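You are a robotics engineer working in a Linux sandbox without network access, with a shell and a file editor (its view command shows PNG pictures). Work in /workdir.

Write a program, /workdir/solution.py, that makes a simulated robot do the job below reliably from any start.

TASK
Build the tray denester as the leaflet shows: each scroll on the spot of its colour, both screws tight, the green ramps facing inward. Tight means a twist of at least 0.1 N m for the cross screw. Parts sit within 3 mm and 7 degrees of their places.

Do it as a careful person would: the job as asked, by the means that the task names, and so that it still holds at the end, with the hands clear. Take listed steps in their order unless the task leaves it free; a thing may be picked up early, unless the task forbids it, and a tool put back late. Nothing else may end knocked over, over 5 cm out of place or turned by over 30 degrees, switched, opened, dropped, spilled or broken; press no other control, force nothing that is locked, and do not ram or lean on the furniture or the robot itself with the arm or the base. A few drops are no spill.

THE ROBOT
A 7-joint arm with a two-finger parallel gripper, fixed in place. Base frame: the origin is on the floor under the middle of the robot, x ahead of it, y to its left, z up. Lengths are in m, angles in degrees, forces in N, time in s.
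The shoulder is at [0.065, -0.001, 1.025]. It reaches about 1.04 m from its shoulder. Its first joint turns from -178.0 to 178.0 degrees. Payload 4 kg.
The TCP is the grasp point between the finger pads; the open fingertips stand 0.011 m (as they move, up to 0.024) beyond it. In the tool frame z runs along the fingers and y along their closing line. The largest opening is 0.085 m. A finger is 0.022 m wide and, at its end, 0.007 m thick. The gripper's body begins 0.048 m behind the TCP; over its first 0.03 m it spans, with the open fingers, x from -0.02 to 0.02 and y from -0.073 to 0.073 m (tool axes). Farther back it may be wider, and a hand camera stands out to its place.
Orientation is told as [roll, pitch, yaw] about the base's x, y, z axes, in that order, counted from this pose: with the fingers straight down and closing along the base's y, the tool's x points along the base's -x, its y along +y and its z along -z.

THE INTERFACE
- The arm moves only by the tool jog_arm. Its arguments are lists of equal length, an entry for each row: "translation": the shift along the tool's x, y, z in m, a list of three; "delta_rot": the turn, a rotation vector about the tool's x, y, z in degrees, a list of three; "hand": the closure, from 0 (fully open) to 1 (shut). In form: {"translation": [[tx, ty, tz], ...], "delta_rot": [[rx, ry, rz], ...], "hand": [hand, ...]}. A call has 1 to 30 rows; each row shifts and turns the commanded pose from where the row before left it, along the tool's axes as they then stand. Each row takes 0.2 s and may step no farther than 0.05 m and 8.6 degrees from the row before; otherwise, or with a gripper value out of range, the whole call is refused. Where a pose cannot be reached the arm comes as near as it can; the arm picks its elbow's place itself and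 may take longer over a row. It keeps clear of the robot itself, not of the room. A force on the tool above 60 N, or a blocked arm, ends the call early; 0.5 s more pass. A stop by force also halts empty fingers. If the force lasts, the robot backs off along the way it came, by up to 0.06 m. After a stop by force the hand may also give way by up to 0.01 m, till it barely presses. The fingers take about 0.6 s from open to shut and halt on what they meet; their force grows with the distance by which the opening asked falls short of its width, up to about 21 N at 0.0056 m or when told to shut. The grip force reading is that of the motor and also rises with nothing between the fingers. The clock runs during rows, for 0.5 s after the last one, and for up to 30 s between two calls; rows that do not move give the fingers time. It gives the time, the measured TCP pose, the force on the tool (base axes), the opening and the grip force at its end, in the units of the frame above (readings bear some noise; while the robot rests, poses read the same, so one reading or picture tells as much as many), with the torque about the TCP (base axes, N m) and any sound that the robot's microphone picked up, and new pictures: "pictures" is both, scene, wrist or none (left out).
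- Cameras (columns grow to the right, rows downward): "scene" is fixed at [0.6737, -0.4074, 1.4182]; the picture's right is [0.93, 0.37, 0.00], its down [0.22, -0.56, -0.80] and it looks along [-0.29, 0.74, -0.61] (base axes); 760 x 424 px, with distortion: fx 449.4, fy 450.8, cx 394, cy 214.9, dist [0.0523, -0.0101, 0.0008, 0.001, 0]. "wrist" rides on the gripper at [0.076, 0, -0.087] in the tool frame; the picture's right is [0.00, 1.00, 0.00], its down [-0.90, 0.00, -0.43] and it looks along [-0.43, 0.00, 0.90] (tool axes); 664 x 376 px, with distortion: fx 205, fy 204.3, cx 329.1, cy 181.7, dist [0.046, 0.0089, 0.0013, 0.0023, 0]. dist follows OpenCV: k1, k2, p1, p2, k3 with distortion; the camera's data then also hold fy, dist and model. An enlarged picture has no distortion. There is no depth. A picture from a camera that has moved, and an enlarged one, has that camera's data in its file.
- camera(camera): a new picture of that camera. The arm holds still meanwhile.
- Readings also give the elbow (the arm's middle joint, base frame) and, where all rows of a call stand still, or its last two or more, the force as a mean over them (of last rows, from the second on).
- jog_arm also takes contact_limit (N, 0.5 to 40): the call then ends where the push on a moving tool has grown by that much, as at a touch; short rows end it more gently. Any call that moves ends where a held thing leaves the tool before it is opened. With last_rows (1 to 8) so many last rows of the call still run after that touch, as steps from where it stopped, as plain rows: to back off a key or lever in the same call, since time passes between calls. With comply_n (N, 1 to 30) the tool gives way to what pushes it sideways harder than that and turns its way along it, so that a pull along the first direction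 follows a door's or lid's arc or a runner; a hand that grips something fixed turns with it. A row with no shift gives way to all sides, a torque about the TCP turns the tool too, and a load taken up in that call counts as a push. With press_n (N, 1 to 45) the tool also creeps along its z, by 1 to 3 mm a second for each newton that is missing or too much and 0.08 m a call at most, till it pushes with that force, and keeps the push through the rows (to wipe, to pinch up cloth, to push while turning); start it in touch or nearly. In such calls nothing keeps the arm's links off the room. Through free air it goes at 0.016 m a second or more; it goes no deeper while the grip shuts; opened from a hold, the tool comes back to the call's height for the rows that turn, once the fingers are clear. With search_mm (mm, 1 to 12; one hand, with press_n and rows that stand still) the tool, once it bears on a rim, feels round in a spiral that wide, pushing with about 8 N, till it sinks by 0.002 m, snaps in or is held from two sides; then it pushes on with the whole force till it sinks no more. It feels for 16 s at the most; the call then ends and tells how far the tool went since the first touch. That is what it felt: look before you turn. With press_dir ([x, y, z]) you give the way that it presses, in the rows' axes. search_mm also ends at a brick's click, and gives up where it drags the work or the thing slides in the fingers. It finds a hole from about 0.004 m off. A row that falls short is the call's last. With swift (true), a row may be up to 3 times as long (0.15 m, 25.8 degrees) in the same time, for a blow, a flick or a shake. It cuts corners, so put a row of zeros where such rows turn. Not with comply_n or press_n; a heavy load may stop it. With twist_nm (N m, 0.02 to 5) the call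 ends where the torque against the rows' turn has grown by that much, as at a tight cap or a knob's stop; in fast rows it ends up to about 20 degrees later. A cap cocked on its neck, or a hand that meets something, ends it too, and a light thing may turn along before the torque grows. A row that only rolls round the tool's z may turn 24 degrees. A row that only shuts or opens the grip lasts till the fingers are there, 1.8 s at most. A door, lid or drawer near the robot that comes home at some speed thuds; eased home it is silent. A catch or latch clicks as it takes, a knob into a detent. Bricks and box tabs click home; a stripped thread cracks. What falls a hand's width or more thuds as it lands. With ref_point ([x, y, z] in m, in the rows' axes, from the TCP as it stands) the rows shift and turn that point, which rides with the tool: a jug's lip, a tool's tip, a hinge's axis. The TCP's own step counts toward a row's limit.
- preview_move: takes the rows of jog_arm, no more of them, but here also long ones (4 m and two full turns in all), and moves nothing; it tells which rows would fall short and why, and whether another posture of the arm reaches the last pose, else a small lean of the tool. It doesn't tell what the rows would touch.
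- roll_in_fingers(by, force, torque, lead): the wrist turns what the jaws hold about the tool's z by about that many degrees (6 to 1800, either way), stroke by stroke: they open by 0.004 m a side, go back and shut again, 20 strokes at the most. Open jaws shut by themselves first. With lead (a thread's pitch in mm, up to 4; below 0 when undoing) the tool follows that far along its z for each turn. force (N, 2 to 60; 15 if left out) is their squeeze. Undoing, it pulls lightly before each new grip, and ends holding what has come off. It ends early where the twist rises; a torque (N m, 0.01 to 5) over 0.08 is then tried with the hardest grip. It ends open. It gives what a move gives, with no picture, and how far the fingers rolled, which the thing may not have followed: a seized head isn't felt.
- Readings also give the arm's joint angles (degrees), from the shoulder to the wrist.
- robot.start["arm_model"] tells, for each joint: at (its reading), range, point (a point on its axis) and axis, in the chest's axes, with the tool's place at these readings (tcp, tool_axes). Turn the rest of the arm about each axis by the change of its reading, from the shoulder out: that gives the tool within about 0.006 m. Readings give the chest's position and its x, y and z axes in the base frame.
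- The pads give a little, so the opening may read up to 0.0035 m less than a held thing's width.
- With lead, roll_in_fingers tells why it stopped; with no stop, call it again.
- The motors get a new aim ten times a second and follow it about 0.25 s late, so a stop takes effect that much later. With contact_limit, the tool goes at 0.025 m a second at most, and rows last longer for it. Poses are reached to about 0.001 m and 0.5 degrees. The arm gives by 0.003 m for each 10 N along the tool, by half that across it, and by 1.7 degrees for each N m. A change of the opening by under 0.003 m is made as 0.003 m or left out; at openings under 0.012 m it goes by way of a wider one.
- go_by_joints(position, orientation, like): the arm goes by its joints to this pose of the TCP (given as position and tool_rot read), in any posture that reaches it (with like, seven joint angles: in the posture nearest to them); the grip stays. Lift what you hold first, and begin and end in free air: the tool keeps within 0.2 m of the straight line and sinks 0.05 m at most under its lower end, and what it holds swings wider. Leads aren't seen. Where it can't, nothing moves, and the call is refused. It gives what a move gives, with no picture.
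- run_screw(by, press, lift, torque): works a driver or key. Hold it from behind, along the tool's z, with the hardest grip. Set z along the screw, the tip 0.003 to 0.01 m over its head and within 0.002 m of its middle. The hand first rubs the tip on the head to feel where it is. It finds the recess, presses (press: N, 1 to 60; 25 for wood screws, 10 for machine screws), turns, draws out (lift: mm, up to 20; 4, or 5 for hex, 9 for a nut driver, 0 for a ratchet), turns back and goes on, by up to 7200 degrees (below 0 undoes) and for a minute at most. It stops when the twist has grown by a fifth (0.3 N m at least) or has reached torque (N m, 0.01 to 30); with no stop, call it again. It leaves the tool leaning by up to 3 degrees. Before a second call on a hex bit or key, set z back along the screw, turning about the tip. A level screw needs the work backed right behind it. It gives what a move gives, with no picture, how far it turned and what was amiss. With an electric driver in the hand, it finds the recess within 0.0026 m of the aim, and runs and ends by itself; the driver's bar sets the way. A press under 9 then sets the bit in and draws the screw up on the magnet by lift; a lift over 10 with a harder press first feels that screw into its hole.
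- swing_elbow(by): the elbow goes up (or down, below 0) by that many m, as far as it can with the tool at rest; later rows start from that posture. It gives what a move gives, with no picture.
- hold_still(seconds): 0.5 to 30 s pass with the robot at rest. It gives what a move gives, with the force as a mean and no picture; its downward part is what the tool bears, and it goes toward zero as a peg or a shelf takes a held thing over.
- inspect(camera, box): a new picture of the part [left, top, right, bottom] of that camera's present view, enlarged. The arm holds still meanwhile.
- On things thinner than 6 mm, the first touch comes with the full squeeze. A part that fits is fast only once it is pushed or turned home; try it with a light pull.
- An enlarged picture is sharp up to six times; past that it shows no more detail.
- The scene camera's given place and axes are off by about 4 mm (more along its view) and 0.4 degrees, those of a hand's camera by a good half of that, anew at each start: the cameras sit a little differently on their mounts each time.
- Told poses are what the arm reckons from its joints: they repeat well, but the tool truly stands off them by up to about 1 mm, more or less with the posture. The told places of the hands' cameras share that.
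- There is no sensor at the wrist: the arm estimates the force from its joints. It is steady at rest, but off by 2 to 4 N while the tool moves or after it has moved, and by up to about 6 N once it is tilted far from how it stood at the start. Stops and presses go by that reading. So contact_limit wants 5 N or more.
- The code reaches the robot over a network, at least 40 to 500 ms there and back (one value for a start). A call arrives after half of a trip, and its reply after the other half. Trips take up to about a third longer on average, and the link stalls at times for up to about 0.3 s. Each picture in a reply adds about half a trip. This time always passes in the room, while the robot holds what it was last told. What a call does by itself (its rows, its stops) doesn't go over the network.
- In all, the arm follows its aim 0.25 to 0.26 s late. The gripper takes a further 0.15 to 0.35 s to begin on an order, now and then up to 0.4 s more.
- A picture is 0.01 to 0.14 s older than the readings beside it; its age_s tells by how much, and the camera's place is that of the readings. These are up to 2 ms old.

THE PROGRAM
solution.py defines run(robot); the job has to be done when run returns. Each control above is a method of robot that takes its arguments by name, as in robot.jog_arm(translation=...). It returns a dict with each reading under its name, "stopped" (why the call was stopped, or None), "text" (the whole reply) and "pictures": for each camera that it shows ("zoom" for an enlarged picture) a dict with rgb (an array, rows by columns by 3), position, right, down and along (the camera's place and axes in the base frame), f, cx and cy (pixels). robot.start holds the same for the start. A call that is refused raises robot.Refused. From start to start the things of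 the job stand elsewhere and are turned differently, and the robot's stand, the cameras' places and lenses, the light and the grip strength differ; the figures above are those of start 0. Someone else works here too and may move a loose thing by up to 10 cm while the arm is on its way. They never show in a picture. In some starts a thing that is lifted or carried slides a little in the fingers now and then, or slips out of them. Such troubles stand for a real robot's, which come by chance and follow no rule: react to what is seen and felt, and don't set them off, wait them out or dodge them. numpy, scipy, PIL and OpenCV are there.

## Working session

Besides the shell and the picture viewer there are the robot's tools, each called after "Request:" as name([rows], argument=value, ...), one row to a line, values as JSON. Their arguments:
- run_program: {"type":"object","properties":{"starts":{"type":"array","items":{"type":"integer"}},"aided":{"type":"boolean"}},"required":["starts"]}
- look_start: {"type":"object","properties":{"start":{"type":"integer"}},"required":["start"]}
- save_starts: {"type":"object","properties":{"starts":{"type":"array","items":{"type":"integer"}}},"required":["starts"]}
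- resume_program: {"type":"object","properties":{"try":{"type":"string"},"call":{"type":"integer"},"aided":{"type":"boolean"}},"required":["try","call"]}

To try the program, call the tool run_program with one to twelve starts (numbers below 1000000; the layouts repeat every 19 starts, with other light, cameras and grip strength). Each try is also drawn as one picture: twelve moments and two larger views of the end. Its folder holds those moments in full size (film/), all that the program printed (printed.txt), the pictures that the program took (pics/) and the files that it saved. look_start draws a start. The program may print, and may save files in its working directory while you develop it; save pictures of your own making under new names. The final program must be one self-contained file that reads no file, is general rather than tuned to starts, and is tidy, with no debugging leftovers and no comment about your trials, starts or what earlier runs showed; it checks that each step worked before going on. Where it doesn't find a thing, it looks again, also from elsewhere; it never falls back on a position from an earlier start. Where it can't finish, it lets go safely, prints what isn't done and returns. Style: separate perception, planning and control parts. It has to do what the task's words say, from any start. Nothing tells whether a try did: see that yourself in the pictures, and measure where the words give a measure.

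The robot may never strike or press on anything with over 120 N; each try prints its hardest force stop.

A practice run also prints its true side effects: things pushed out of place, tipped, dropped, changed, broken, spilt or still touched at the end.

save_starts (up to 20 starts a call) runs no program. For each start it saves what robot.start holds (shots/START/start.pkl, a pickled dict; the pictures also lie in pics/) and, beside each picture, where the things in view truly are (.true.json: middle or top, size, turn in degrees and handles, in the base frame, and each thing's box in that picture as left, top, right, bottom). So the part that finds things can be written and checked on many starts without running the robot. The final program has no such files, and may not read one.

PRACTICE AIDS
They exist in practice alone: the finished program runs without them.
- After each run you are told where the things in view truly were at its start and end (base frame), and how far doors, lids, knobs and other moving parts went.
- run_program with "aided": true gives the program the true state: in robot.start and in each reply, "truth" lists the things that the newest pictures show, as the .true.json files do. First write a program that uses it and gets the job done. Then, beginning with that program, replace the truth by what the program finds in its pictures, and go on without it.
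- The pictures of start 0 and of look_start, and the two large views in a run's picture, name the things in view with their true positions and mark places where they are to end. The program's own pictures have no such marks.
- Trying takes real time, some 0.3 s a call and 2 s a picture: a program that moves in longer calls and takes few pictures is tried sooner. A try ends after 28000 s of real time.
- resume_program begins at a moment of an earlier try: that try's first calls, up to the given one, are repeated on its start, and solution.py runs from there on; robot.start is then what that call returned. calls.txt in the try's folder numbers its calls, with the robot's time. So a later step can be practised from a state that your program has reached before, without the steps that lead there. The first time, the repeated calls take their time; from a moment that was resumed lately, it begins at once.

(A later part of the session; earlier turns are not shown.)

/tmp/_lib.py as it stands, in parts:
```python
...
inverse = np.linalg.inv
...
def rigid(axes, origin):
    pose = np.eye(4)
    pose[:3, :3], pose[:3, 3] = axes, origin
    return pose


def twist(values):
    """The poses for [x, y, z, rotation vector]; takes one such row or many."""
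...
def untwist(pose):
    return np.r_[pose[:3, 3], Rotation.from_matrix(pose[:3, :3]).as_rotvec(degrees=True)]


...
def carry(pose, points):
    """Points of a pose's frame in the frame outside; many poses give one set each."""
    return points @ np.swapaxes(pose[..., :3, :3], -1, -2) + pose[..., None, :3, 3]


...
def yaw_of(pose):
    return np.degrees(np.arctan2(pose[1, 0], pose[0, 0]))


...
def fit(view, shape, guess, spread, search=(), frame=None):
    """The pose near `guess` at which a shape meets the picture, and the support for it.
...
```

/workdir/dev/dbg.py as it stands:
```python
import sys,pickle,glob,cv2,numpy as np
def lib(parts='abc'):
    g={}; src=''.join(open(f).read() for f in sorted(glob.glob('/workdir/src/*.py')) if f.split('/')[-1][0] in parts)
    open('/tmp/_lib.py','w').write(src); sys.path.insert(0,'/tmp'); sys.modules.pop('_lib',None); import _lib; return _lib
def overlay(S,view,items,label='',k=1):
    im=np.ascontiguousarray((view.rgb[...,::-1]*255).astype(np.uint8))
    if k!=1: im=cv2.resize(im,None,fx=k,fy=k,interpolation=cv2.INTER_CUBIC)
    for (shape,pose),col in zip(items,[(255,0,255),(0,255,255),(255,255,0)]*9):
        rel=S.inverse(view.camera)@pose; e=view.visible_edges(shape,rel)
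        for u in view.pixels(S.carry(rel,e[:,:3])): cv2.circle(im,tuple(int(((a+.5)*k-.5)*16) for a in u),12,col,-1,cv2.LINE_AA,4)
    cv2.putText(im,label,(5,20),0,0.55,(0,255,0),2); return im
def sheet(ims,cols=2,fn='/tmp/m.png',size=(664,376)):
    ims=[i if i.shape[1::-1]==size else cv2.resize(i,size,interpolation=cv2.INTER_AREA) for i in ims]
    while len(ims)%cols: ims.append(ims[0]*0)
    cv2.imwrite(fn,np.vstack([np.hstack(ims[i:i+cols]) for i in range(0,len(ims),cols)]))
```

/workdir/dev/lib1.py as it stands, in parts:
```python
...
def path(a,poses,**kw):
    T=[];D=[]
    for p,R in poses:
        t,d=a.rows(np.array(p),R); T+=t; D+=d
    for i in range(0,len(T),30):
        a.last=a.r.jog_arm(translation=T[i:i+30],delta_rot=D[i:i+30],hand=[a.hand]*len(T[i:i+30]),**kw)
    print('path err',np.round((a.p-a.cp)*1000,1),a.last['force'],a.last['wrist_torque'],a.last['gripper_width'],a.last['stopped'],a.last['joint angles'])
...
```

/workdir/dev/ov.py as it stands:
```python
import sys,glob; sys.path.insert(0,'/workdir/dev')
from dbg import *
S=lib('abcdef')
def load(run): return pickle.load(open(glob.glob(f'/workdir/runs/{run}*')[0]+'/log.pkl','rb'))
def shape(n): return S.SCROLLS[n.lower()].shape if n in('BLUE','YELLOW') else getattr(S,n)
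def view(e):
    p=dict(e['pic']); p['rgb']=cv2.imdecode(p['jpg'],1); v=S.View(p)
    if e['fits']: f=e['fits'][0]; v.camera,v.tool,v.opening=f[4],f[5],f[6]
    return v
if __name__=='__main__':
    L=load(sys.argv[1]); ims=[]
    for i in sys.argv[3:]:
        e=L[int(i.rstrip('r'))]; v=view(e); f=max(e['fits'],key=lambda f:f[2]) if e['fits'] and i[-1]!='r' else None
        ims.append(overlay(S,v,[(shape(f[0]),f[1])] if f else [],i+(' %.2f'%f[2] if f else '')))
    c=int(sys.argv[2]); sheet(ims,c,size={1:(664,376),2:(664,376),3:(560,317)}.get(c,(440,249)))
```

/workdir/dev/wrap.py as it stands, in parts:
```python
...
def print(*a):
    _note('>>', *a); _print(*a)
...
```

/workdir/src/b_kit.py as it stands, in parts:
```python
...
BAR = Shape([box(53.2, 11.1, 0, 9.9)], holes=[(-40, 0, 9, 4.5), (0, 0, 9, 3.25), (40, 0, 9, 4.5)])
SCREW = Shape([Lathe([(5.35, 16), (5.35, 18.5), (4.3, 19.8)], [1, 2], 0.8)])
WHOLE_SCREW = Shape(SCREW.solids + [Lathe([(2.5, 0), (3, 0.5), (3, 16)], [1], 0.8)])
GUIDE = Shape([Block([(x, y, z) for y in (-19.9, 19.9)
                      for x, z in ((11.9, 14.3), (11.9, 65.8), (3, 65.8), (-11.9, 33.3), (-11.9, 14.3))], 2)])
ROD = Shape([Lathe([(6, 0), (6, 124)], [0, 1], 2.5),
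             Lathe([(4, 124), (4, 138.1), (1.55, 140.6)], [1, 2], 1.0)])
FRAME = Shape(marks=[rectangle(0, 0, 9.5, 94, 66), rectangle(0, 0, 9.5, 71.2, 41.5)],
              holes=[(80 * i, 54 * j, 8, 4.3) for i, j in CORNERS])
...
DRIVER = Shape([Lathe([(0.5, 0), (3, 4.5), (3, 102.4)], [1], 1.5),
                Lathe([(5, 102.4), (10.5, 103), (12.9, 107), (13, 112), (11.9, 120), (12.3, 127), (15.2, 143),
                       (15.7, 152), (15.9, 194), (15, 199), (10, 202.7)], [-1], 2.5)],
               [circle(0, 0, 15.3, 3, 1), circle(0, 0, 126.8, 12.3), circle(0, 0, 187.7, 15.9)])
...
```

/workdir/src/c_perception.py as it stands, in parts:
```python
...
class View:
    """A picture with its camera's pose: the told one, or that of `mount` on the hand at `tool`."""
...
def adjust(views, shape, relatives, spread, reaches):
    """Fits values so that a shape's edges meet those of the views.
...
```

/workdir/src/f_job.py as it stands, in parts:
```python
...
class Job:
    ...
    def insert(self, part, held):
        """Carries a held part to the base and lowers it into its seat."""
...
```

```bash
cd /workdir; cat > /tmp/a1.py <<'E'
import sys; sys.path.insert(0,'/workdir/dev')
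from ov import *
for s in (0,1,2):
    L=load(f'022_start{s}'); print('start',s)
    for i,e in enumerate(L):
        for f in e['fits'][:1]:
            if f[5] is None: continue
            h=S.inverse(f[5])@f[1]
            if f[0] not in('BASE','BOARD') and abs(f[6]-dict(BLUE=35.3,YELLOW=35.3,BAR=22,WHOLE_SCREW=10.4,SCREW=10.4,DRIVER=31.7,GUIDE=40,ROD=11.9,FRAME=24)[f[0]])<2:
                gp=dict(BLUE=(0,0,20),YELLOW=(0,0,20),BAR=(0,0,5),WHOLE_SCREW=(0,0,18),DRIVER=(0,0,156),GUIDE=(5,0,45),ROD=(0,0,107),FRAME=(0,0,5))[f[0]]
                print(i,f[0],np.round(S.carry(h,np.array([gp],float))[0],1),'axis',np.round(np.degrees(h[:2,2]),1),'%.2f'%f[2])
E
python /tmp/a1.py
```

```text
start 0
10 BLUE [-0.8  0.4 11.9] axis [0.5 0.2] 0.80
14 YELLOW [ 0.1  0.4 12.9] axis [0.2 0.3] 0.75
18 YELLOW [ 0.   0.5 12.2] axis [0.2 0.1] 0.79
22 BLUE [ 0.1  0.5 12.7] axis [0.3 0. ] 0.82
27 BAR [-0.3  0.5 17.2] axis [ 0.6 -0.2] 0.91
31 BAR [ 0.   0.4 16.1] axis [0.2 0.1] 0.93
35 WHOLE_SCREW [ 0.1  0.5 21.7] axis [1.1 0.2] 0.91
39 WHOLE_SCREW [ 0.1  0.4 22.4] axis [1.5 0.1] 0.90
44 DRIVER [ 0.7  0.7 11.7] axis [0.5 0.5] 0.69
48 DRIVER [ 0.5  0.6 12.1] axis [1.  0.3] 0.66
54 GUIDE [-0.5  0.6 13.5] axis [-1.2  0.3] 0.71
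58 GUIDE [ 0.1  0.5 13.4] axis [-0.9  0. ] 0.77
62 ROD [ 0.1 -0.2 12. ] axis [-1.2  0. ] 0.63
66 ROD [ 0.4  0.5 12.3] axis [-1.1  0.5] 0.83
70 ROD [-1.8  0.4 12.9] axis [-1.   0.4] 0.78
74 ROD [-0.4  0.5 12.6] axis [-0.9  0.1] 0.81
79 FRAME [-0.4 54.2 12.9] axis [ 0.4 -0.6] 0.59
start 1
10 BLUE [-0.8 -0.4 12.1] axis [ 0.4 -0. ] 0.91
14 YELLOW [ 0.9 -0.4 12.7] axis [-0.  0.] 0.84
18 YELLOW [ 0.6 -0.4 12.1] axis [ 0.4 -0.3] 0.84
22 BLUE [ 0.1 -0.4 12.5] axis [-0.  -0.1] 0.87
28 BAR [ 0.5 -0.4 14.6] axis [0.1 0.1] 0.93
32 BAR [-0.4 -0.4 15.7] axis [ 0.2 -0.2] 0.95
36 WHOLE_SCREW [ 0.6 -0.2 22. ] axis [1.3 0. ] 0.89
40 WHOLE_SCREW [ 0.2 -0.2 22.1] axis [ 1.3 -0.1] 0.94
45 DRIVER [-0.4  0.5 11. ] axis [0.1 0.2] 0.55
48 DRIVER [-0.   0.5 10. ] axis [0.9 0.2] 0.51
54 GUIDE [-0.3 -0.4 14.3] axis [-0.4 -0.3] 0.78
58 GUIDE [-0.6 -0.4 13.5] axis [-1.2 -0.2] 0.97
62 ROD [-0.4 -0.3 11.8] axis [-0.3 -0.1] 0.84
66 ROD [ 0.3 -0.4 12.8] axis [-0.6 -0.1] 0.80
70 ROD [ 0.  -0.4 11.7] axis [-0.6 -0.3] 0.84
74 ROD [-0.2 -0.3 12.5] axis [ 5.1 -0. ] 0.86
79 FRAME [-0.  54.1 13.9] axis [11.7  0.8] 0.76
start 2
10 BLUE [ 0.7 -1.  12. ] axis [-0.2 -0.2] 0.86
11 BLUE [ 0.7 -1.  12. ] axis [-0.1 -0.1] 0.86
12 BLUE [ 0.7 -1.  12. ] axis [-0.1 -0. ] 0.86
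13 BLUE [ 0.7 -1.  12. ] axis [-0.1 -0. ] 0.88
17 YELLOW [ 0.1 -1.  11.3] axis [-0.3 -0.3] 0.87
18 YELLOW [ 0.1 -1.1 11.3] axis [-0.4 -0.2] 0.88
19 YELLOW [ 0.1 -1.  11.3] axis [-0.3 -0.2] 0.88
20 YELLOW [ 0.1 -1.1 11.4] axis [-0.3 -0.2] 0.85
24 YELLOW [-0.2 -0.9 11.6] axis [0. 0.] 0.88
28 BLUE [ 0.  -0.9 12.4] axis [-0.1 -0.3] 0.88
33 BAR [-1.1 -1.  15.6] axis [ 0.  -0.2] 0.96
37 BAR [-0.1 -1.  16.3] axis [-0.3 -0.1] 0.96
41 WHOLE_SCREW [-0.  -0.8 22.6] axis [ 1.1 -0.2] 0.94
45 WHOLE_SCREW [-1.3 -0.1 22.9] axis [ 0.1 -0. ] 0.74
46 WHOLE_SCREW [-8.2 -0.7 31.6] axis [-5.4 -0. ] 0.88
47 WHOLE_SCREW [-8.6 -0.8 32. ] axis [-5.1 -0.2] 0.90
52 DRIVER [ 0.3  0.1 10.7] axis [0.3 0.1] 0.55
55 DRIVER [ 2.5 -0.5  9.2] axis [-1.1  0.1] 0.62
60 GUIDE [-0.8 -0.6 13.1] axis [-0.6  0.3] 0.64
64 GUIDE [-1.9 -0.9 14. ] axis [-1.1 -0.3] 0.95
68 ROD [ 0.6 -0.9 12.5] axis [-0.5 -0.1] 0.85
72 ROD [ 0.6 -1.  11.7] axis [-0.2 -0.2] 0.85
76 ROD [-1.1 -0.9 12.5] axis [-0.4 -0.1] 0.90
80 ROD [ 0.  -0.7 11.9] axis [-0.6 -0. ] 0.82
85 FRAME [-0.5 53.2 11.9] axis [-0.5  0.3] 0.65
```

```bash
cd /workdir; cat > /tmp/a2.py <<'E'
import sys,re; sys.path.insert(0,'/workdir/dev')
from ov import *
for s in (0,1,2):
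    L=load(f'022_start{s}'); print('start',s)
    t=open(f'/workdir/runs/022_start{s}/log.txt').read().split('\n')[-2]
    b,m=[S.twist(eval(x)) for x in re.findall(r'\[[^\]]*\]',t)]
    for i,e in enumerate(L):
        if e['cam']!='wrist': continue
        tool=S.rigid(S.Rotation.from_euler('xyz',e['tool_rot'],degrees=True).as_matrix(),1000*np.array(e['position']))@S.DOWN
        p=dict(e['pic']); p['rgb']=cv2.imdecode(p['jpg'],1); v=S.View(p,tool,m,1000*e['width'])
        rel=S.inverse(b)@tool
        if 2<=i<=6:
            pose,sup=S.fit(v,S.BASE,b,(3,3,0.01,0.01,0.01,1)); pose2,sup2=S.fit(v,S.BASE,b,(3,3,3,1,1,1))
            print(i,'cal yaw %.0f'%S.yaw_of(rel@S.DOWN),'d',S.untwist(S.inverse(b)@pose).round(2),'free',S.untwist(S.inverse(b)@pose2).round(2),'%.2f'%sup)
        elif e['fits'] and e['fits'][0][0] not in('BASE','BOARD','DRIVER','WHOLE_SCREW'):
            f=e['fits'][0]; g=S.inverse(b)@f[3]
            if abs(g[0,3])<81 and abs(g[1,3])<65 and abs(g[2,3]-round(g[2,3]))<1e-2:
                d=f[1][:3,3]-f[3][:3,3]
                print(i,f[0],'yaw %.0f'%S.yaw_of(rel@S.DOWN),'tool d',(tool[:3,:3].T@d).round(1),'%.2f'%f[2])
E
python /tmp/a2.py
```

```text
start 0
2 cal yaw 0 d [-0.07  0.24 -0.   -0.   -0.    0.02] free [-0.06  0.31 -0.33 -0.34 -0.3   0.03] 0.78
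3 cal yaw 0 d [ 0.14 -0.41  0.   -0.   -0.   -0.01] free [ 0.13 -0.37 -0.07 -0.2  -0.22 -0.04] 0.78
4 cal yaw -90 d [-0.21  0.03 -0.   -0.   -0.   -0.12] free [-0.25  0.   -0.29 -0.15  0.02 -0.1 ] 0.72
5 cal yaw -180 d [ 0.23 -0.34  0.   -0.    0.   -0.05] free [ 0.23 -0.3   0.07 -0.16  0.45 -0.04] 0.79
6 cal yaw -180 d [-0.22  0.37  0.    0.    0.    0.05] free [-0.2   0.22  0.33  0.45  0.17 -0.02] 0.82
11 BLUE yaw 35 tool d [-0.   0.4  0.3] 0.88
15 YELLOW yaw 35 tool d [0.1 0.1 0.5] 0.92
19 YELLOW yaw 35 tool d [-0.5 -0.1  0.7] 0.91
23 BLUE yaw 35 tool d [-0.4 -0.1  0.3] 0.88
28 BAR yaw 0 tool d [ 0.1  0.5 -0.7] 0.83
32 BAR yaw 0 tool d [ 0.  -0.7 -0.2] 0.90
36 SCREW yaw 171 tool d [-0.3  0.1  0.2] 0.93
40 SCREW yaw -60 tool d [ 0.4  0.2 -0.4] 0.98
55 GUIDE yaw -180 tool d [-0.3 -0.1  0.6] 0.84
59 GUIDE yaw 0 tool d [0.1 0.7 0.4] 0.82
63 ROD yaw -90 tool d [-1.3 -0.1 -1.1] 0.80
67 ROD yaw -90 tool d [-0.9 -0.6 -0.3] 0.75
71 ROD yaw -90 tool d [-1.6  0.1  0.2] 0.82
75 ROD yaw -90 tool d [-2.7  0.1 -0. ] 0.82
80 FRAME yaw 0 tool d [0.1 0.2 0.5] 0.69
start 1
2 cal yaw 0 d [-0.29  0.16  0.    0.   -0.    0.08] free [-0.32  0.13  0.01  0.05 -0.14  0.08] 0.84
3 cal yaw 0 d [ 0.03 -0.   -0.   -0.   -0.   -0.02] free [ 0.06  0.01 -0.55  0.16 -0.26 -0.02] 0.82
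4 cal yaw -90 d [-0.01 -0.32 -0.    0.   -0.   -0.02] free [-0.06 -0.35 -0.02  0.09 -0.36 -0.  ] 0.82
5 cal yaw -180 d [ 0.48  0.04  0.   -0.    0.   -0.11] free [ 0.55  0.1   0.37 -0.26  0.18 -0.06] 0.81
6 cal yaw -179 d [-0.08  0.1   0.   -0.    0.    0.03] free [-0.05  0.16  0.18 -0.17  0.11  0.05] 0.83
11 BLUE yaw 35 tool d [-0.3  0.7 -0.3] 0.89
15 YELLOW yaw 35 tool d [0.3 0.6 0.2] 0.88
19 YELLOW yaw 35 tool d [-0.8 -0.1  0.1] 0.91
23 BLUE yaw 35 tool d [-0.9 -0.6 -0.1] 0.88
29 BAR yaw 0 tool d [ 0.3 -0.2 -0.6] 0.85
33 BAR yaw 0 tool d [0.5 0.1 0.3] 0.83
37 SCREW yaw 176 tool d [-0.1  0.3  0.2] 1.00
41 SCREW yaw 177 tool d [ 0.4 -0.2  0. ] 0.93
55 GUIDE yaw -180 tool d [ 0.2  0.7 -0.2] 0.83
59 GUIDE yaw 180 tool d [ 0.3 -0.4  0.3] 0.97
63 ROD yaw -90 tool d [-0.8  0.3 -1.5] 0.81
67 ROD yaw -90 tool d [-2.   0.2 -1.6] 0.84
71 ROD yaw -90 tool d [-1.6  0.5 -0.5] 0.86
75 ROD yaw -90 tool d [-0.7  0.8 -0.6] 0.86
80 FRAME yaw 0 tool d [-0.8 -0.1 -0. ] 0.64
start 2
2 cal yaw 0 d [-0.33  0.69  0.    0.    0.   -0.02] free [-0.44  0.58  0.65  0.52  0.53  0.09] 0.78
3 cal yaw 0 d [-0.11 -0.3  -0.    0.    0.   -0.06] free [-0.06 -0.27 -0.69  0.23  0.15 -0.03] 0.87
4 cal yaw -90 d [ 0.31 -0.29  0.    0.   -0.   -0.02] free [ 0.2  -0.35  0.34  0.35 -0.4   0.01] 0.80
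5 cal yaw 180 d [ 0.01 -0.05  0.   -0.   -0.    0.02] free [ 0.05  0.09  0.1  -0.53  0.12  0.1 ] 0.82
6 cal yaw 180 d [-0.07  0.64  0.   -0.   -0.   -0.03] free [-0.03  0.72  0.39 -0.35 -0.12  0.02] 0.82
14 BLUE yaw 35 tool d [-0.9 -0.9 -0. ] 0.90
21 YELLOW yaw 35 tool d [-0.8 -0.9  0.1] 0.93
25 YELLOW yaw 35 tool d [-0.4 -0.7 -0.3] 0.90
29 BLUE yaw 35 tool d [-1.1 -0.4 -0. ] 0.92
34 BAR yaw 0 tool d [0.  0.5 0.1] 0.89
38 BAR yaw 0 tool d [-0.   0.2  0.3] 0.88
42 SCREW yaw 170 tool d [ 0.1 -0.7  0.2] 0.98
48 SCREW yaw 170 tool d [ 4.3 -1.5  0.1] 0.25
61 GUIDE yaw 180 tool d [-0.  -0.   0.2] 0.87
65 GUIDE yaw 180 tool d [-0.2 -0.   0.7] 0.98
69 ROD yaw -90 tool d [-0.9  0.2 -1.1] 0.82
73 ROD yaw -90 tool d [-1.2  0.2 -1. ] 0.83
77 ROD yaw -90 tool d [-1.3  0.3 -0.7] 0.85
81 ROD yaw -90 tool d [-1.7  0.4 -0.3] 0.83
86 FRAME yaw -0 tool d [-1.6 -0.5  0.2] 0.65
```

```bash
cd /workdir; cat > /tmp/a3.py <<'E'
import sys,re; sys.path.insert(0,'/workdir/dev')
from ov import *
from numpy import r_
for s in (0,1,2):
    L=load(f'022_start{s}'); print('start',s)
    t=open(f'/workdir/runs/022_start{s}/log.txt').read().split('\n')[-2]
    b,m=[S.twist(eval(x)) for x in re.findall(r'\[[^\]]*\]',t)]
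    def mk(e,m):
        tool=S.rigid(S.Rotation.from_euler('xyz',e['tool_rot'],degrees=True).as_matrix(),1000*np.array(e['position']))@S.DOWN
        p=dict(e['pic']); p['rgb']=cv2.imdecode(p['jpg'],1); return S.View(p,tool,m,1000*e['width'])
    views=[mk(L[i],m) for i in range(2,7)]
    for post,rot in ((0.001,0.001),(0.5,0.001),(0.5,0.06)):
        v=S.adjust(views,S.BASE,lambda v:[S.inverse(w.tool@S.twist(v[12+6*k:18+6*k])@m@S.twist(v[:6]))@b@S.twist(v[6:12]) for k,w in enumerate(views)],
             (2,2,5,.5,.5,.5,2,2,.01,.001,.001,1)+(post,post,post,rot,rot,rot)*5,(1.5,1,.7,.6,.6))
        m2=m@S.twist(v[:6]); b2=b@S.twist(v[6:12])
        print(post,rot,'mount',S.untwist(m2).round(2),'base',S.untwist(b2).round(2)[[0,1,5]])
        out=[];o2=[]
        for i,e in enumerate(L):
            if e['fits'] and e['fits'][0][0] in('BLUE','YELLOW','BAR'):
                f=e['fits'][0]; w=mk(e,m2); W=dict(BLUE=35.3,YELLOW=35.3,BAR=22)[f[0]]
                if abs(f[6]-W)<2:
                    p,sup=S.fit(w,shape(f[0]),w.camera@S.inverse(f[4])@f[1],(2,2,2,.7,3,.7)); h=S.inverse(w.tool)@p
                    out.append(r_[h[:3,3],np.degrees(h[:2,2]),sup]) if f[0]!='BAR' else 0
                elif abs(f[6]-W-9)<2 and f[0]!='BAR':
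                    g=b2@S.inverse(b)@f[3]; p,sup=S.fit(w,shape(f[0]),g,(3,3,.01,.01,.01,.3)); o2.append((w.tool[:3,:3].T@(p[:3,3]-g[:3,3]))[:2].round(1).tolist())
        print('   held',np.mean(out,0).round(2),'seated',o2)
E
python /tmp/a3.py
```

```text
start 0
0.001 0.001 mount [ 78.37   4.13 -91.52 -20.26 -20.62  88.43] base [491.27 434.93 -45.29]
   held [-0.26  0.33 32.37  0.37  0.19  0.79] seated [[0.2, 0.5], [0.5, 0.2], [-0.1, -0.0], [-0.2, -0.1]]
0.5 0.001 mount [ 77.46   3.34 -91.73 -20.25 -20.28  88.46] base [491.24 434.94 -45.26]
   held [-6.800e-01  2.000e-02  3.249e+01  1.500e-01 -0.000e+00  8.000e-01] seated [[-0.1, 0.2], [0.1, -0.1], [-0.4, -0.3], [-0.6, -0.3]]
0.5 0.06 mount [ 77.49   3.36 -91.74 -20.25 -20.28  88.46] base [491.24 434.96 -45.26]
   held [-0.67  0.04 32.47  0.15 -0.    0.8 ] seated [[-0.1, 0.2], [0.1, -0.1], [-0.4, -0.3], [-0.6, -0.3]]
start 1
0.001 0.001 mount [ 74.54   1.74 -86.53 -19.84 -19.73  88.62] base [655.2   59.73 -90.55]
   held [ 0.13 -0.48 32.38  0.13 -0.11  0.84] seated [[-0.3, 0.7], [0.7, 0.5], [-0.9, -0.2], [-1.0, -1.0]]
0.5 0.001 mount [ 74.05   2.25 -86.58 -19.66 -19.73  88.42] base [655.2   59.68 -90.34]
   held [-1.400e-01 -3.000e-02  3.245e+01  2.000e-02  1.000e-02  8.400e-01] seated [[-0.6, 0.9], [0.3, 0.9], [-0.8, 0.2], [-1.1, -0.3]]
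0.5 0.06 mount [ 74.08   2.26 -86.58 -19.67 -19.73  88.42] base [655.21  59.72 -90.34]
   held [-1.200e-01 -3.000e-02  3.244e+01  2.000e-02  2.000e-02  8.400e-01] seated [[-0.6, 0.9], [0.3, 0.9], [-0.8, 0.2], [-1.1, -0.3]]
start 2
0.001 0.001 mount [ 74.29  -1.18 -90.43 -20.06 -19.66  88.44] base [455.08 400.42 -44.95]
   held [ 0.32 -1.03 31.79 -0.2  -0.1   0.84] seated [[-0.9, -0.9], [-0.8, -1.0], [-0.6, -0.8], [-1.2, -0.5]]
0.5 0.001 mount [ 75.15   0.17 -90.13 -19.97 -20.08  88.31] base [455.14 400.55 -44.89]
   held [ 0.74 -0.3  31.79  0.    0.18  0.84] seated [[-0.6, -0.6], [-0.5, -0.5], [-0.2, -0.4], [-0.8, -0.0]]
0.5 0.06 mount [ 75.14   0.22 -90.13 -19.96 -20.09  88.3 ] base [455.15 400.55 -44.89]
   held [ 0.72 -0.28 31.79  0.    0.18  0.84] seated [[-0.6, -0.5], [-0.5, -0.5], [-0.2, -0.4], [-0.8, 0.0]]
```

```bash
cd /workdir; grep -n -A42 "pick_driver" runs/022_start1/log.txt | sed -n 1,60p | cut -c1-190; python dev/ov.py 022_start1 2 45 46r 47r 48 49r 44
```

```text
180:182 t436  open_to<pick_driver [590.6, 60.0, 897.4] [-1.4, 0.0, 86.4] w44.6 F [0.7, -0.2, -2.1] j3,7 49.8 -72.7   
181-184 t442  travel<locate [659.7, -261.0, 983.0] [0.3, -0.2, 156.3] w44.9 F [0.3, 1.2, -0.1] j3,7 32.9 8.8   
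182-   fit sight DRIVER pic 43 sup 0.71 d [3.0, 0.7, -0.0, 0.0, -0.0, -0.9] at [775.3, -182.3, 747.1]
183-   fit sight DRIVER pic 43 sup 0.27 d [13.3, -1.0, 0.0, -0.0, -0.0, -1.2] at [626.0, -474.7, 747.1]
184:186 t449  travel<pick_driver [705.2, -320.0, 837.4] [-2.9, -0.2, 63.3] w44.9 F [0.6, 0.1, -0.2] j3,7 39.3 -80.6   
185:187 t450 swing_elbow lift_elbow<travel<pick_driver [705.3, -320.1, 838.0] [-3.0, -0.2, 63.3] w44.9 F [0.0, 0.2, -0.6] j3,7 32.4 -82.0   
186:   fit pick_driver DRIVER pic 44 sup 0.59 d [0.4, -0.2, -0.2, 0.0, 0.1, 0.0] at [775.6, -182.0, 746.6]
187-189 t452  move<settle [704.3, -321.1, 804.1] [-3.1, 0.1, 63.3] w44.6 F [0.7, 0.0, 0.6] j3,7 32.0 -81.0   
188-190 t456  feel<grasp [705.3, -321.0, 766.9] [-3.1, 0.1, 63.2] w44.6 F [0.6, 0.4, 0.2] j3,7 31.4 -80.5   
189-191 t458  open_to<grasp [705.2, -321.3, 767.2] [-3.1, 0.1, 63.2] w32.7 F [1.2, 1.3, 0.8] j3,7 31.4 -80.5   
190-192 t460  move<rise [705.5, -321.8, 799.3] [-3.1, 0.2, 63.2] w32.7 F [0.4, 0.9, -1.3] j3,7 31.6 -81.3   
191-193 t465  travel<swing_driver [685.1, -156.3, 970.0] [-20.8, -10.7, 150.2] w32.7 F [0.8, -0.6, -0.6] j3,7 17.8 -6.1   
192-194 t470  travel<swing_driver [655.7, 77.9, 971.0] [-0.2, 57.7, -90.7] w32.7 F [2.1, 1.5, 0.1] j3,7 -16.7 115.2   
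193-195 t472  move<settle [655.0, 78.2, 915.5] [-0.2, 57.8, -90.8] w32.7 F [1.8, 1.2, 1.7] j3,7 -16.9 119.9   
194-196 t474  move<swing_driver [654.1, 58.7, 915.1] [-0.2, 57.8, -90.3] w32.7 F [1.5, 3.2, -0.5] j3,7 -16.7 120.2   
195-197 t480  swing_driver<tighten_screws [654.1, 6.8, 937.9] [0.3, -0.5, -90.4] w31.7 F [0.5, 0.3, -1.0] j3,7 7.7 92.1   
196-198 t482  move<rise [654.0, 6.1, 999.7] [0.1, 0.0, -90.4] w31.7 F [0.2, 0.5, -2.2] j3,7 7.3 91.9   
197-199 t484  move<tighten [718.5, 42.5, 995.9] [0.0, -0.1, -90.4] w31.7 F [-0.2, -0.1, -1.2] j3,7 7.0 87.7   
198-   fit look_at_held DRIVER pic 45 sup 0.55 d [-0.0, -0.2, 0.3, 0.4, -0.1, 0.0] at [718.4, 41.5, 828.9]
199-   fit look_at_held DRIVER pic 45 sup 0.61 d [2.0, -0.7, -0.5, 0.1, -2.0, 0.0] at [718.4, 38.4, 829.7]
200-201 t486  move<settle [719.1, 41.2, 990.5] [0.1, 0.0, -90.4] w31.7 F [-0.4, 0.3, -0.1] j3,7 6.9 87.8   
201-202 t487  move<settle [719.2, 42.9, 990.7] [0.1, 0.0, -90.4] w31.7 F [-0.3, 0.7, -0.8] j3,7 6.9 87.7   
202-203 t489  feel<tighten [718.7, 42.5, 987.2] [0.1, 0.0, -90.4] w31.7 F [-0.7, 0.9, 1.7] j3,7 6.8 87.7 STOP stopped in row 5: the force on the tool changed by as much as was asked; the com
203->> longer 4.652153491093259 [-6.87045655e-01 -1.16492801e-01  1.67047742e+02] 0.10810080576342883
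204-204 t491  move<rise [718.8, 42.5, 997.6] [0.1, 0.0, -90.4] w31.7 F [0.6, 1.5, -1.3] j3,7 6.8 87.6   
205-205 t492  move<settle [719.1, 59.7, 996.1] [0.1, 0.0, -90.4] w31.7 F [0.4, 1.0, 0.3] j3,7 6.7 86.1   
206-207 t515 run_screw tighten<tighten_screws [713.8, 62.7, 989.0] [0.2, 1.0, 83.3] w31.7 F [-0.1, 0.9, 1.0] j3,7 31.8 -94.5 STOP the bit has left its recess  turned 163.0
207-       0]] | turned: 163.0 | stopped: the bit has left its recess
208->> run the bit has left its recess 163.0 1.8147994470961066
209-208 t517  move<rise [713.7, 62.0, 997.5] [0.2, 1.0, 83.2] w31.7 F [0.1, 0.2, -1.7] j3,7 31.7 -95.1   
210-209 t523  move<settle [719.2, 60.3, 994.9] [-0.1, -0.1, -90.7] w31.7 F [-0.3, 1.1, -0.6] j3,7 5.5 85.4   
211-210 t524  move<settle [719.1, 60.0, 995.9] [-0.1, 0.0, -90.1] w31.7 F [-0.5, 0.8, -0.8] j3,7 5.4 85.9   
212-212 t558 run_screw tighten<tighten_screws [710.8, 51.6, 992.4] [0.5, 2.2, 33.2] w31.7 F [0.4, 0.7, -2.0] j3,7 17.3 -147.6 STOP it turns freely and follows no thread  turned 443.0
213-       0]] | turned: 443.0 | stopped: it turns freely and follows no thread
214->> run it turns freely and follows no thread 443.0 5.305700155584532
215-213 t560  move<rise [711.1, 50.7, 1000.7] [0.5, 2.1, 33.2] w31.7 F [0.4, 0.0, -1.5] j3,7 21.9 -146.9   
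216-214 t564  move<tighten [650.9, 47.1, 999.6] [0.8, -0.5, 151.8] w31.7 F [1.0, 0.8, -1.4] j3,7 1.8 -32.2   
217-215 t569  move<tighten [591.2, 43.8, 996.7] [0.0, -0.3, -90.1] w31.7 F [0.0, 0.8, -0.6] j3,7 -25.3 74.4   
218-   fit look_at_held DRIVER pic 48 sup 0.51 d [0.4, -0.0, -1.0, -0.1, -0.8, -0.0] at [591.2, 40.4, 830.7]
219-   fit look_at_held DRIVER pic 48 sup 0.60 d [3.8, -0.3, -3.8, -0.2, -2.9, -0.0] at [591.3, 38.1, 833.7]
220-217 t571  move<settle [591.4, 46.2, 986.9] [-0.2, 0.2, -90.3] w31.7 F [1.1, 1.4, 0.4] j3,7 -25.3 74.1   
221-218 t572  move<settle [589.7, 47.6, 986.9] [0.5, 0.0, -90.3] w31.7 F [0.5, 0.5, -0.4] j3,7 -25.4 73.7   
222-219 t574  feel<tighten [590.0, 47.8, 986.8] [0.6, 0.0, -90.3] w31.7 F [-0.7, 0.6, 0.8] j3,7 -25.3 73.6 STOP stopped in row 3: the force on the tool changed by as much as was asked; the c
223->> longer 8.274644877696005 [-4.88790959e+00  9.51064827e-02  1.63025169e+02] 3.0330970684228404
224-220 t576  move<rise [591.1, 47.3, 997.0] [-0.1, 0.1, -90.3] w31.7 F [0.2, -0.1, -1.6] j3,7 -25.4 74.2   
225-221 t577  move<settle [591.3, 65.7, 995.7] [0.2, -0.4, -90.9] w31.7 F [0.8, -0.3, -1.2] j3,7 -25.0 71.3   
226-223 t632 run_screw tighten<tighten_screws [588.6, 61.0, 995.0] [-0.4, 2.0, 16.7] w31.7 F [-0.3, 0.4, -1.8] j3,7 2.7 -169.2   turned 806.0
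227-       0]] | turned: 806.0
228->> run None 806.0 8.137273987516096
```

View /tmp/m.png

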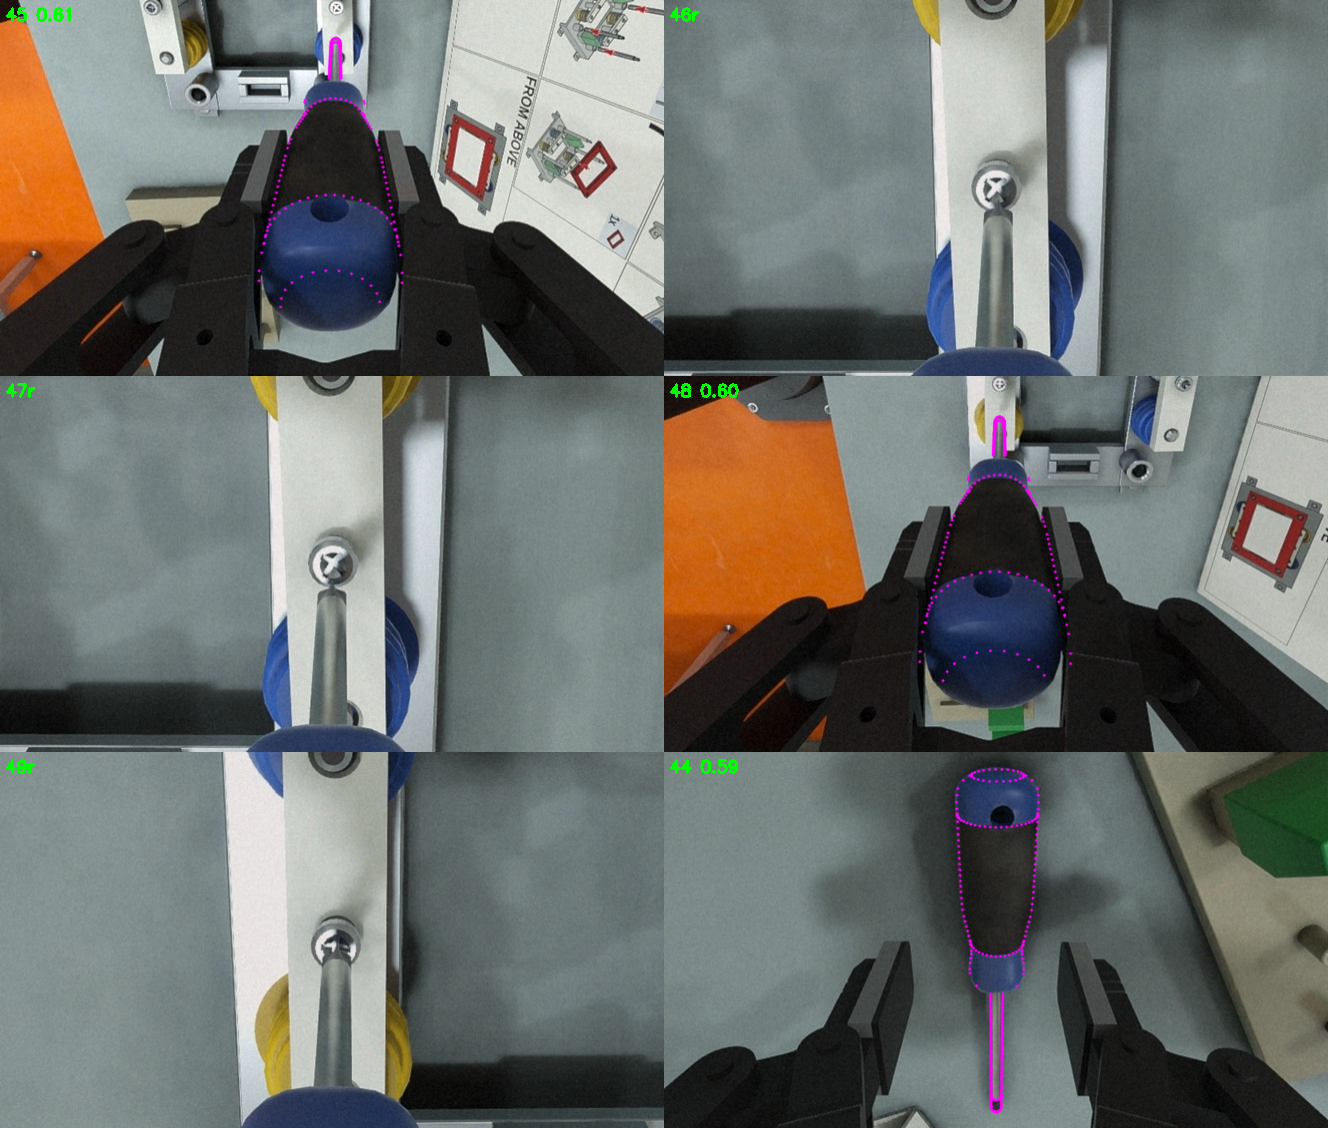

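```bash
cd /workdir; cat > /tmp/a4.py <<'E'
import sys; sys.path.insert(0,'/workdir/dev')
from ov import *
ims=[]
for s,idx in ((1,(46,47,49,50)),(0,(45,46,49,50)),(2,(53,54,56,57))):
    L=load(f'022_start{s}')
    for i in idx:
        im=cv2.imdecode(L[i]['pic']['jpg'],1)[...,::-1]; ims.append(cv2.resize(im[140:270,272:392],None,fx=2.7,fy=2.7,interpolation=cv2.INTER_CUBIC))
sheet(ims,4,size=ims[0].shape[1::-1])
E
python /tmp/a4.py
```

```text
(no output)
```

View /tmp/m.png

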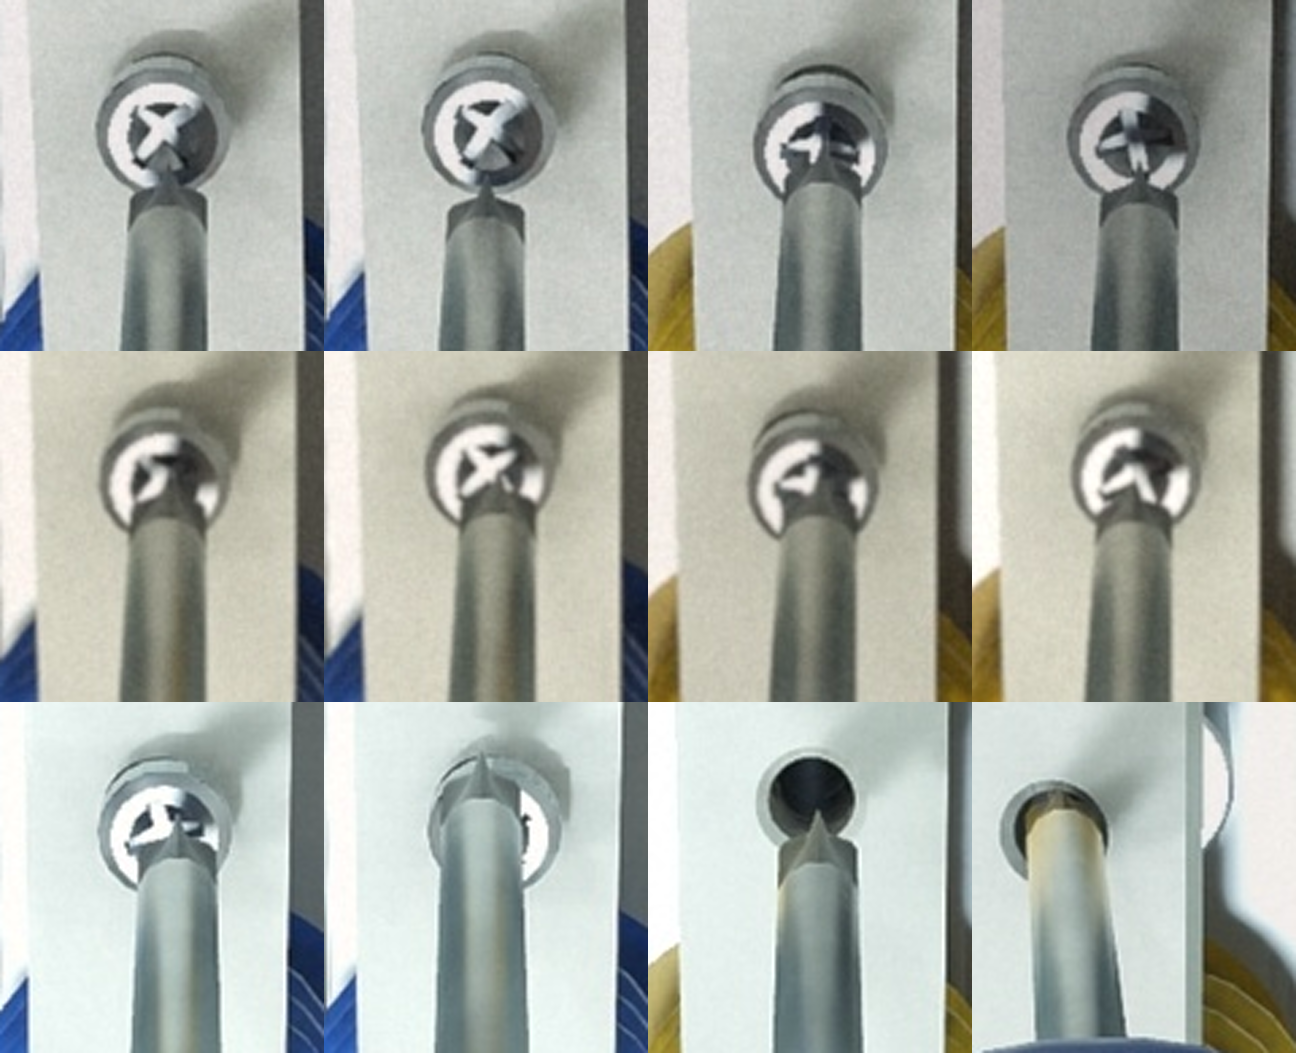

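```bash
cd /workdir; for s in 2 0; do grep -E "run_screw|settle.*w31|>> run|>> longer|start_screw.*w1[01]" runs/022_start$s/log.txt | cut -c1-170; echo; done; grep -l roll_in_fingers runs/*/solution.py; grep -l run_screw runs/*/solution.py
```

```text
172 t292  start_screw<fit_part [500.4, 444.9, 844.7] [-1.5, -0.4, 125.3] w10.4 F [-1.6, -2.2, 5.6] j3,7 25.3 -86.6   
175 t298  open_to<start_screw [500.2, 445.0, 842.4] [1.5, -0.1, -34.6] w10.9 F [-0.8, 0.0, 1.5] j3,7 -57.5 72.6   
176 t302  start_screw<fit_part [500.3, 444.9, 841.5] [-1.4, -0.5, 125.2] w10.9 F [0.2, 1.1, -1.6] j3,7 55.8 -72.7   
179 t308  open_to<start_screw [500.5, 444.8, 842.3] [1.4, -0.2, -34.8] w10.9 F [-1.0, -2.1, 1.9] j3,7 -61.3 71.0   
180 t312  start_screw<fit_part [500.1, 445.4, 842.3] [-1.3, -0.3, 125.3] w10.4 F [0.2, -1.4, 0.2] j3,7 51.2 -74.8   
207 t355  start_screw<fit_part [420.5, 363.0, 855.1] [5.2, 0.7, 124.7] w10.9 F [-0.2, 0.1, 0.1] j3,7 26.2 -84.9   
210 t360  open_to<start_screw [420.4, 362.8, 855.2] [-5.2, 1.1, -35.2] w10.4 F [0.5, 0.3, 0.6] j3,7 -67.9 61.1   
211 t364  start_screw<fit_part [419.9, 363.3, 854.8] [5.1, 0.6, 124.8] w10.4 F [-0.1, -0.4, 0.4] j3,7 53.7 -69.2   
238 t420  move<settle [512.5, 433.2, 989.0] [0.2, 0.0, -44.9] w31.7 F [0.0, 0.4, 0.4] j3,7 -4.8 89.8   
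>> longer 4.974255365179488 [-4.67739565e-01 -5.98122094e-02  1.66724474e+02] 0.26588397889050164
241 t423  move<settle [500.0, 445.4, 995.0] [-0.5, -0.1, -45.4] w31.7 F [0.3, 0.4, 0.0] j3,7 -4.9 87.7   
242 t424  move<settle [499.8, 446.5, 996.2] [0.2, 0.1, -44.9] w31.7 F [-0.2, -0.1, -0.1] j3,7 -5.1 88.1   
244 t446 run_screw tighten<tighten_screws [492.7, 447.9, 991.0] [0.8, 1.1, 173.7] w31.7 F [-0.6, 1.1, 0.1] j3,7 21.4 -45.5 STOP the bit has left its recess  turned 125.0
>> run the bit has left its recess 125.0 4.5385610555615585
246 t452  move<settle [500.4, 446.5, 996.1] [0.0, -0.1, -45.2] w31.7 F [-0.8, 0.3, -1.4] j3,7 -5.8 87.5   
247 t452  move<settle [499.4, 446.3, 996.1] [0.1, 0.0, -44.7] w31.7 F [-0.6, 0.6, 0.0] j3,7 -6.0 88.0   
249 t476 run_screw tighten<tighten_screws [496.4, 439.3, 981.2] [2.6, 0.1, 126.2] w31.7 F [0.5, 0.2, -0.7] j3,7 28.2 -89.2 STOP the bit has slid off the head  turned 0.0
>> run the bit has slid off the head 0.0 -5.126516514125569
253 t484  move<settle [431.5, 335.3, 988.5] [-0.2, 0.3, -45.1] w31.7 F [-1.0, 0.8, 0.1] j3,7 -13.9 87.4   
254 t484  move<settle [429.5, 336.6, 987.9] [0.2, -0.2, -44.6] w31.7 F [-1.1, 0.7, -0.4] j3,7 -13.9 87.3   
>> longer 5.423746369630294 [ 10.21985291  -0.75123214 165.47642513] -3.134837999005025
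257 t487  move<settle [417.8, 349.6, 995.5] [-0.2, -0.3, -44.7] w31.7 F [-0.2, 0.3, 0.3] j3,7 -14.3 85.0   
258 t488  move<settle [417.3, 348.4, 994.5] [0.1, 0.1, -45.2] w31.7 F [0.4, -0.1, 0.3] j3,7 -14.3 84.9   
260 t510 run_screw tighten<tighten_screws [409.8, 331.3, 977.4] [27.6, 18.2, -45.9] w40.8 F [-3.0, 4.1, 4.8] j3,7 -41.1 110.7 STOP the twist has grown  turned 0.0
>> run the twist has grown 0.0 21.586063795463815
265 t532 run_screw tighten<tighten_screws [412.7, 326.2, 932.2] [32.9, 19.2, -39.3] w32.8 F [-2.3, 1.3, 1.8] j3,7 -53.5 117.3 STOP no touch within 4 cm  turned 0.0
>> run no touch within 4 cm 0.0 -15.133891258219933

142 t310  start_screw<fit_part [535.9, 480.5, 844.4] [-1.3, 0.3, 125.2] w10.4 F [0.4, 5.1, 1.5] j3,7 21.6 -91.9   
145 t317  open_to<start_screw [536.4, 479.9, 844.4] [1.0, -0.4, -34.8] w10.4 F [0.5, 1.0, 0.6] j3,7 -46.6 83.0   
146 t321  start_screw<fit_part [535.7, 480.6, 843.8] [-1.2, 0.2, 125.1] w10.4 F [1.2, 3.7, 0.5] j3,7 49.5 -82.3   
149 t328  open_to<start_screw [536.0, 480.2, 844.4] [1.1, -0.5, -34.8] w10.8 F [0.7, 1.0, 1.5] j3,7 -46.2 83.0   
150 t332  start_screw<fit_part [536.1, 480.2, 843.8] [-1.2, 0.1, 125.3] w10.8 F [-0.5, 0.7, 0.1] j3,7 44.8 -83.4   
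167 t367  start_screw<fit_part [445.6, 389.7, 844.9] [-1.7, -0.1, 125.2] w10.4 F [2.3, 2.6, 0.0] j3,7 47.4 -70.6   
170 t374  open_to<start_screw [445.0, 389.8, 845.4] [1.5, -0.7, -34.3] w10.4 F [-0.1, 1.9, 1.9] j3,7 -55.6 65.6   
171 t378  start_screw<fit_part [445.9, 388.8, 844.6] [-1.8, -0.1, 125.1] w10.4 F [3.1, -0.7, 2.2] j3,7 57.7 -65.0   
174 t384  open_to<start_screw [445.2, 389.5, 845.0] [1.7, -0.5, -34.4] w10.8 F [1.6, 0.8, 0.8] j3,7 -78.3 55.5   
198 t442  move<settle [548.1, 467.5, 991.4] [0.5, 0.1, -44.8] w31.7 F [0.5, 0.9, -0.1] j3,7 18.0 94.4   
199 t443  move<settle [548.6, 466.5, 990.3] [0.5, 0.1, -45.3] w31.7 F [0.5, 1.2, 0.1] j3,7 18.0 94.1   
>> longer 4.405261408520573 [ -0.56969881  -0.5223225  167.69576386] 0.4502794037091679
202 t447  move<settle [534.8, 478.6, 995.8] [1.0, -0.1, -45.4] w31.7 F [0.9, 3.1, -1.4] j3,7 17.8 92.7   
204 t508 run_screw tighten<tighten_screws [533.5, 475.1, 994.4] [-0.4, -1.1, 82.8] w31.7 F [0.8, 1.3, -0.3] j3,7 17.4 -138.4   turned 716.0
>> run None 716.0 7.448568105910795
206 t514  move<settle [534.1, 477.9, 998.8] [-0.6, 1.0, -157.9] w31.7 F [0.9, 1.9, 0.7] j3,7 5.1 -22.0   
207 t518  move<settle [534.4, 479.4, 994.0] [0.9, -0.1, -45.5] w31.7 F [1.7, 2.0, -0.9] j3,7 -6.1 88.2   
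208 t519  move<settle [534.5, 479.5, 996.6] [1.0, -0.1, -45.5] w31.7 F [1.6, 1.9, -0.9] j3,7 -6.1 88.3   
210 t569 run_screw tighten<tighten_screws [534.1, 475.9, 992.3] [-0.2, -0.7, 82.0] w31.7 F [-0.5, 0.7, -1.4] j3,7 18.6 -139.4   turned 716.0
>> run None 716.0 5.3207517065890215
212 t575  move<settle [534.1, 478.3, 997.7] [-0.4, 0.9, -161.8] w31.7 F [1.5, 1.7, -0.1] j3,7 4.7 -26.1   
213 t579  move<settle [533.8, 479.3, 996.4] [1.3, -0.2, -45.5] w31.7 F [0.0, 2.5, -0.5] j3,7 -6.2 88.1   
214 t580  move<settle [535.3, 478.7, 995.4] [0.8, 0.1, -45.1] w31.7 F [-0.2, 2.4, -0.6] j3,7 -6.2 88.8   
216 t594 run_screw tighten<tighten_screws [535.0, 479.1, 987.8] [-0.3, 1.2, -159.9] w31.7 F [0.0, 1.3, 2.5] j3,7 6.7 -23.7 STOP the twist has grown  turned 50.0
>> run the twist has grown 50.0 0.8289827980390783
220 t602  move<settle [456.2, 378.4, 989.3] [0.0, 0.2, -45.2] w31.7 F [1.9, 2.0, 1.1] j3,7 -17.8 83.9   
221 t603  move<settle [458.0, 379.5, 991.6] [-0.2, -0.3, -45.2] w31.7 F [0.1, 2.4, 0.2] j3,7 -17.5 83.7   
>> longer 3.5739867291629253 [ -2.25953661  -0.20817203 168.02599529] 1.0079456717055508
224 t607  move<settle [443.8, 393.0, 995.2] [-0.3, -0.2, -45.2] w31.7 F [0.2, 2.0, 0.0] j3,7 -17.9 81.6   
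225 t608  move<settle [445.7, 391.3, 995.3] [-0.1, 0.2, -45.3] w31.7 F [-0.6, 1.8, 0.7] j3,7 -18.0 82.1   
227 t671 run_screw tighten<tighten_screws [444.7, 388.1, 994.9] [0.0, 0.7, 75.5] w31.7 F [-1.5, 1.2, -0.2] j3,7 -7.7 -153.0   turned 513.0
>> run None 513.0 8.385201804309872
229 t677  move<settle [443.9, 390.2, 998.8] [0.4, 0.0, -164.5] w31.7 F [-0.1, 1.0, 0.1] j3,7 -34.3 -44.5   
230 t681  move<settle [444.3, 391.7, 994.7] [0.1, -0.2, -44.8] w31.7 F [0.4, 0.9, 2.0] j3,7 -61.0 63.1   
231 t682  move<settle [445.2, 391.3, 994.8] [-0.2, 0.4, -45.3] w31.7 F [0.1, 1.7, 1.4] j3,7 -61.0 63.2   
233 t731 run_screw tighten<tighten_screws [443.9, 388.0, 992.6] [-0.1, 1.4, 86.4] w31.7 F [-0.3, 1.8, -0.2] j3,7 -6.6 -142.3   turned 726.0
>> run None 726.0 6.0966434509889496
235 t737  move<settle [444.8, 389.5, 998.6] [0.6, -0.2, -155.8] w31.7 F [1.0, 0.3, 0.5] j3,7 -33.0 -35.2   
236 t740  move<settle [443.8, 391.1, 994.9] [0.1, -0.1, -45.0] w31.7 F [0.5, -0.5, 0.0] j3,7 -59.0 63.9   
237 t742  move<settle [443.8, 391.1, 996.9] [0.1, -0.1, -45.2] w31.7 F [0.1, -0.7, -0.6] j3,7 -58.9 63.9   
239 t771 run_screw tighten<tighten_screws [445.6, 389.6, 987.3] [0.1, 1.9, -58.1] w31.7 F [-1.2, 0.4, 1.6] j3,7 -69.9 46.6 STOP the twist has grown  turned 212.0
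>> run the twist has grown 212.0 0.8193256843851486
242 t776  move<settle [458.6, 466.3, 938.4] [0.2, 0.6, -45.4] w31.7 F [0.9, 1.2, 0.3] j3,7 -66.3 59.2   
243 t777  move<settle [461.3, 466.6, 939.8] [-0.3, 0.9, -44.9] w31.7 F [0.3, 1.5, 0.4] j3,7 -66.3 60.6   

runs/006_start0/solution.py
runs/007_start0/solution.py
runs/008_start0/solution.py
runs/012_start0/solution.py
runs/014_start0/solution.py
runs/015_start0/solution.py
runs/021_start0/solution.py
runs/022_start0/solution.py
runs/022_start1/solution.py
runs/022_start2/solution.py
```

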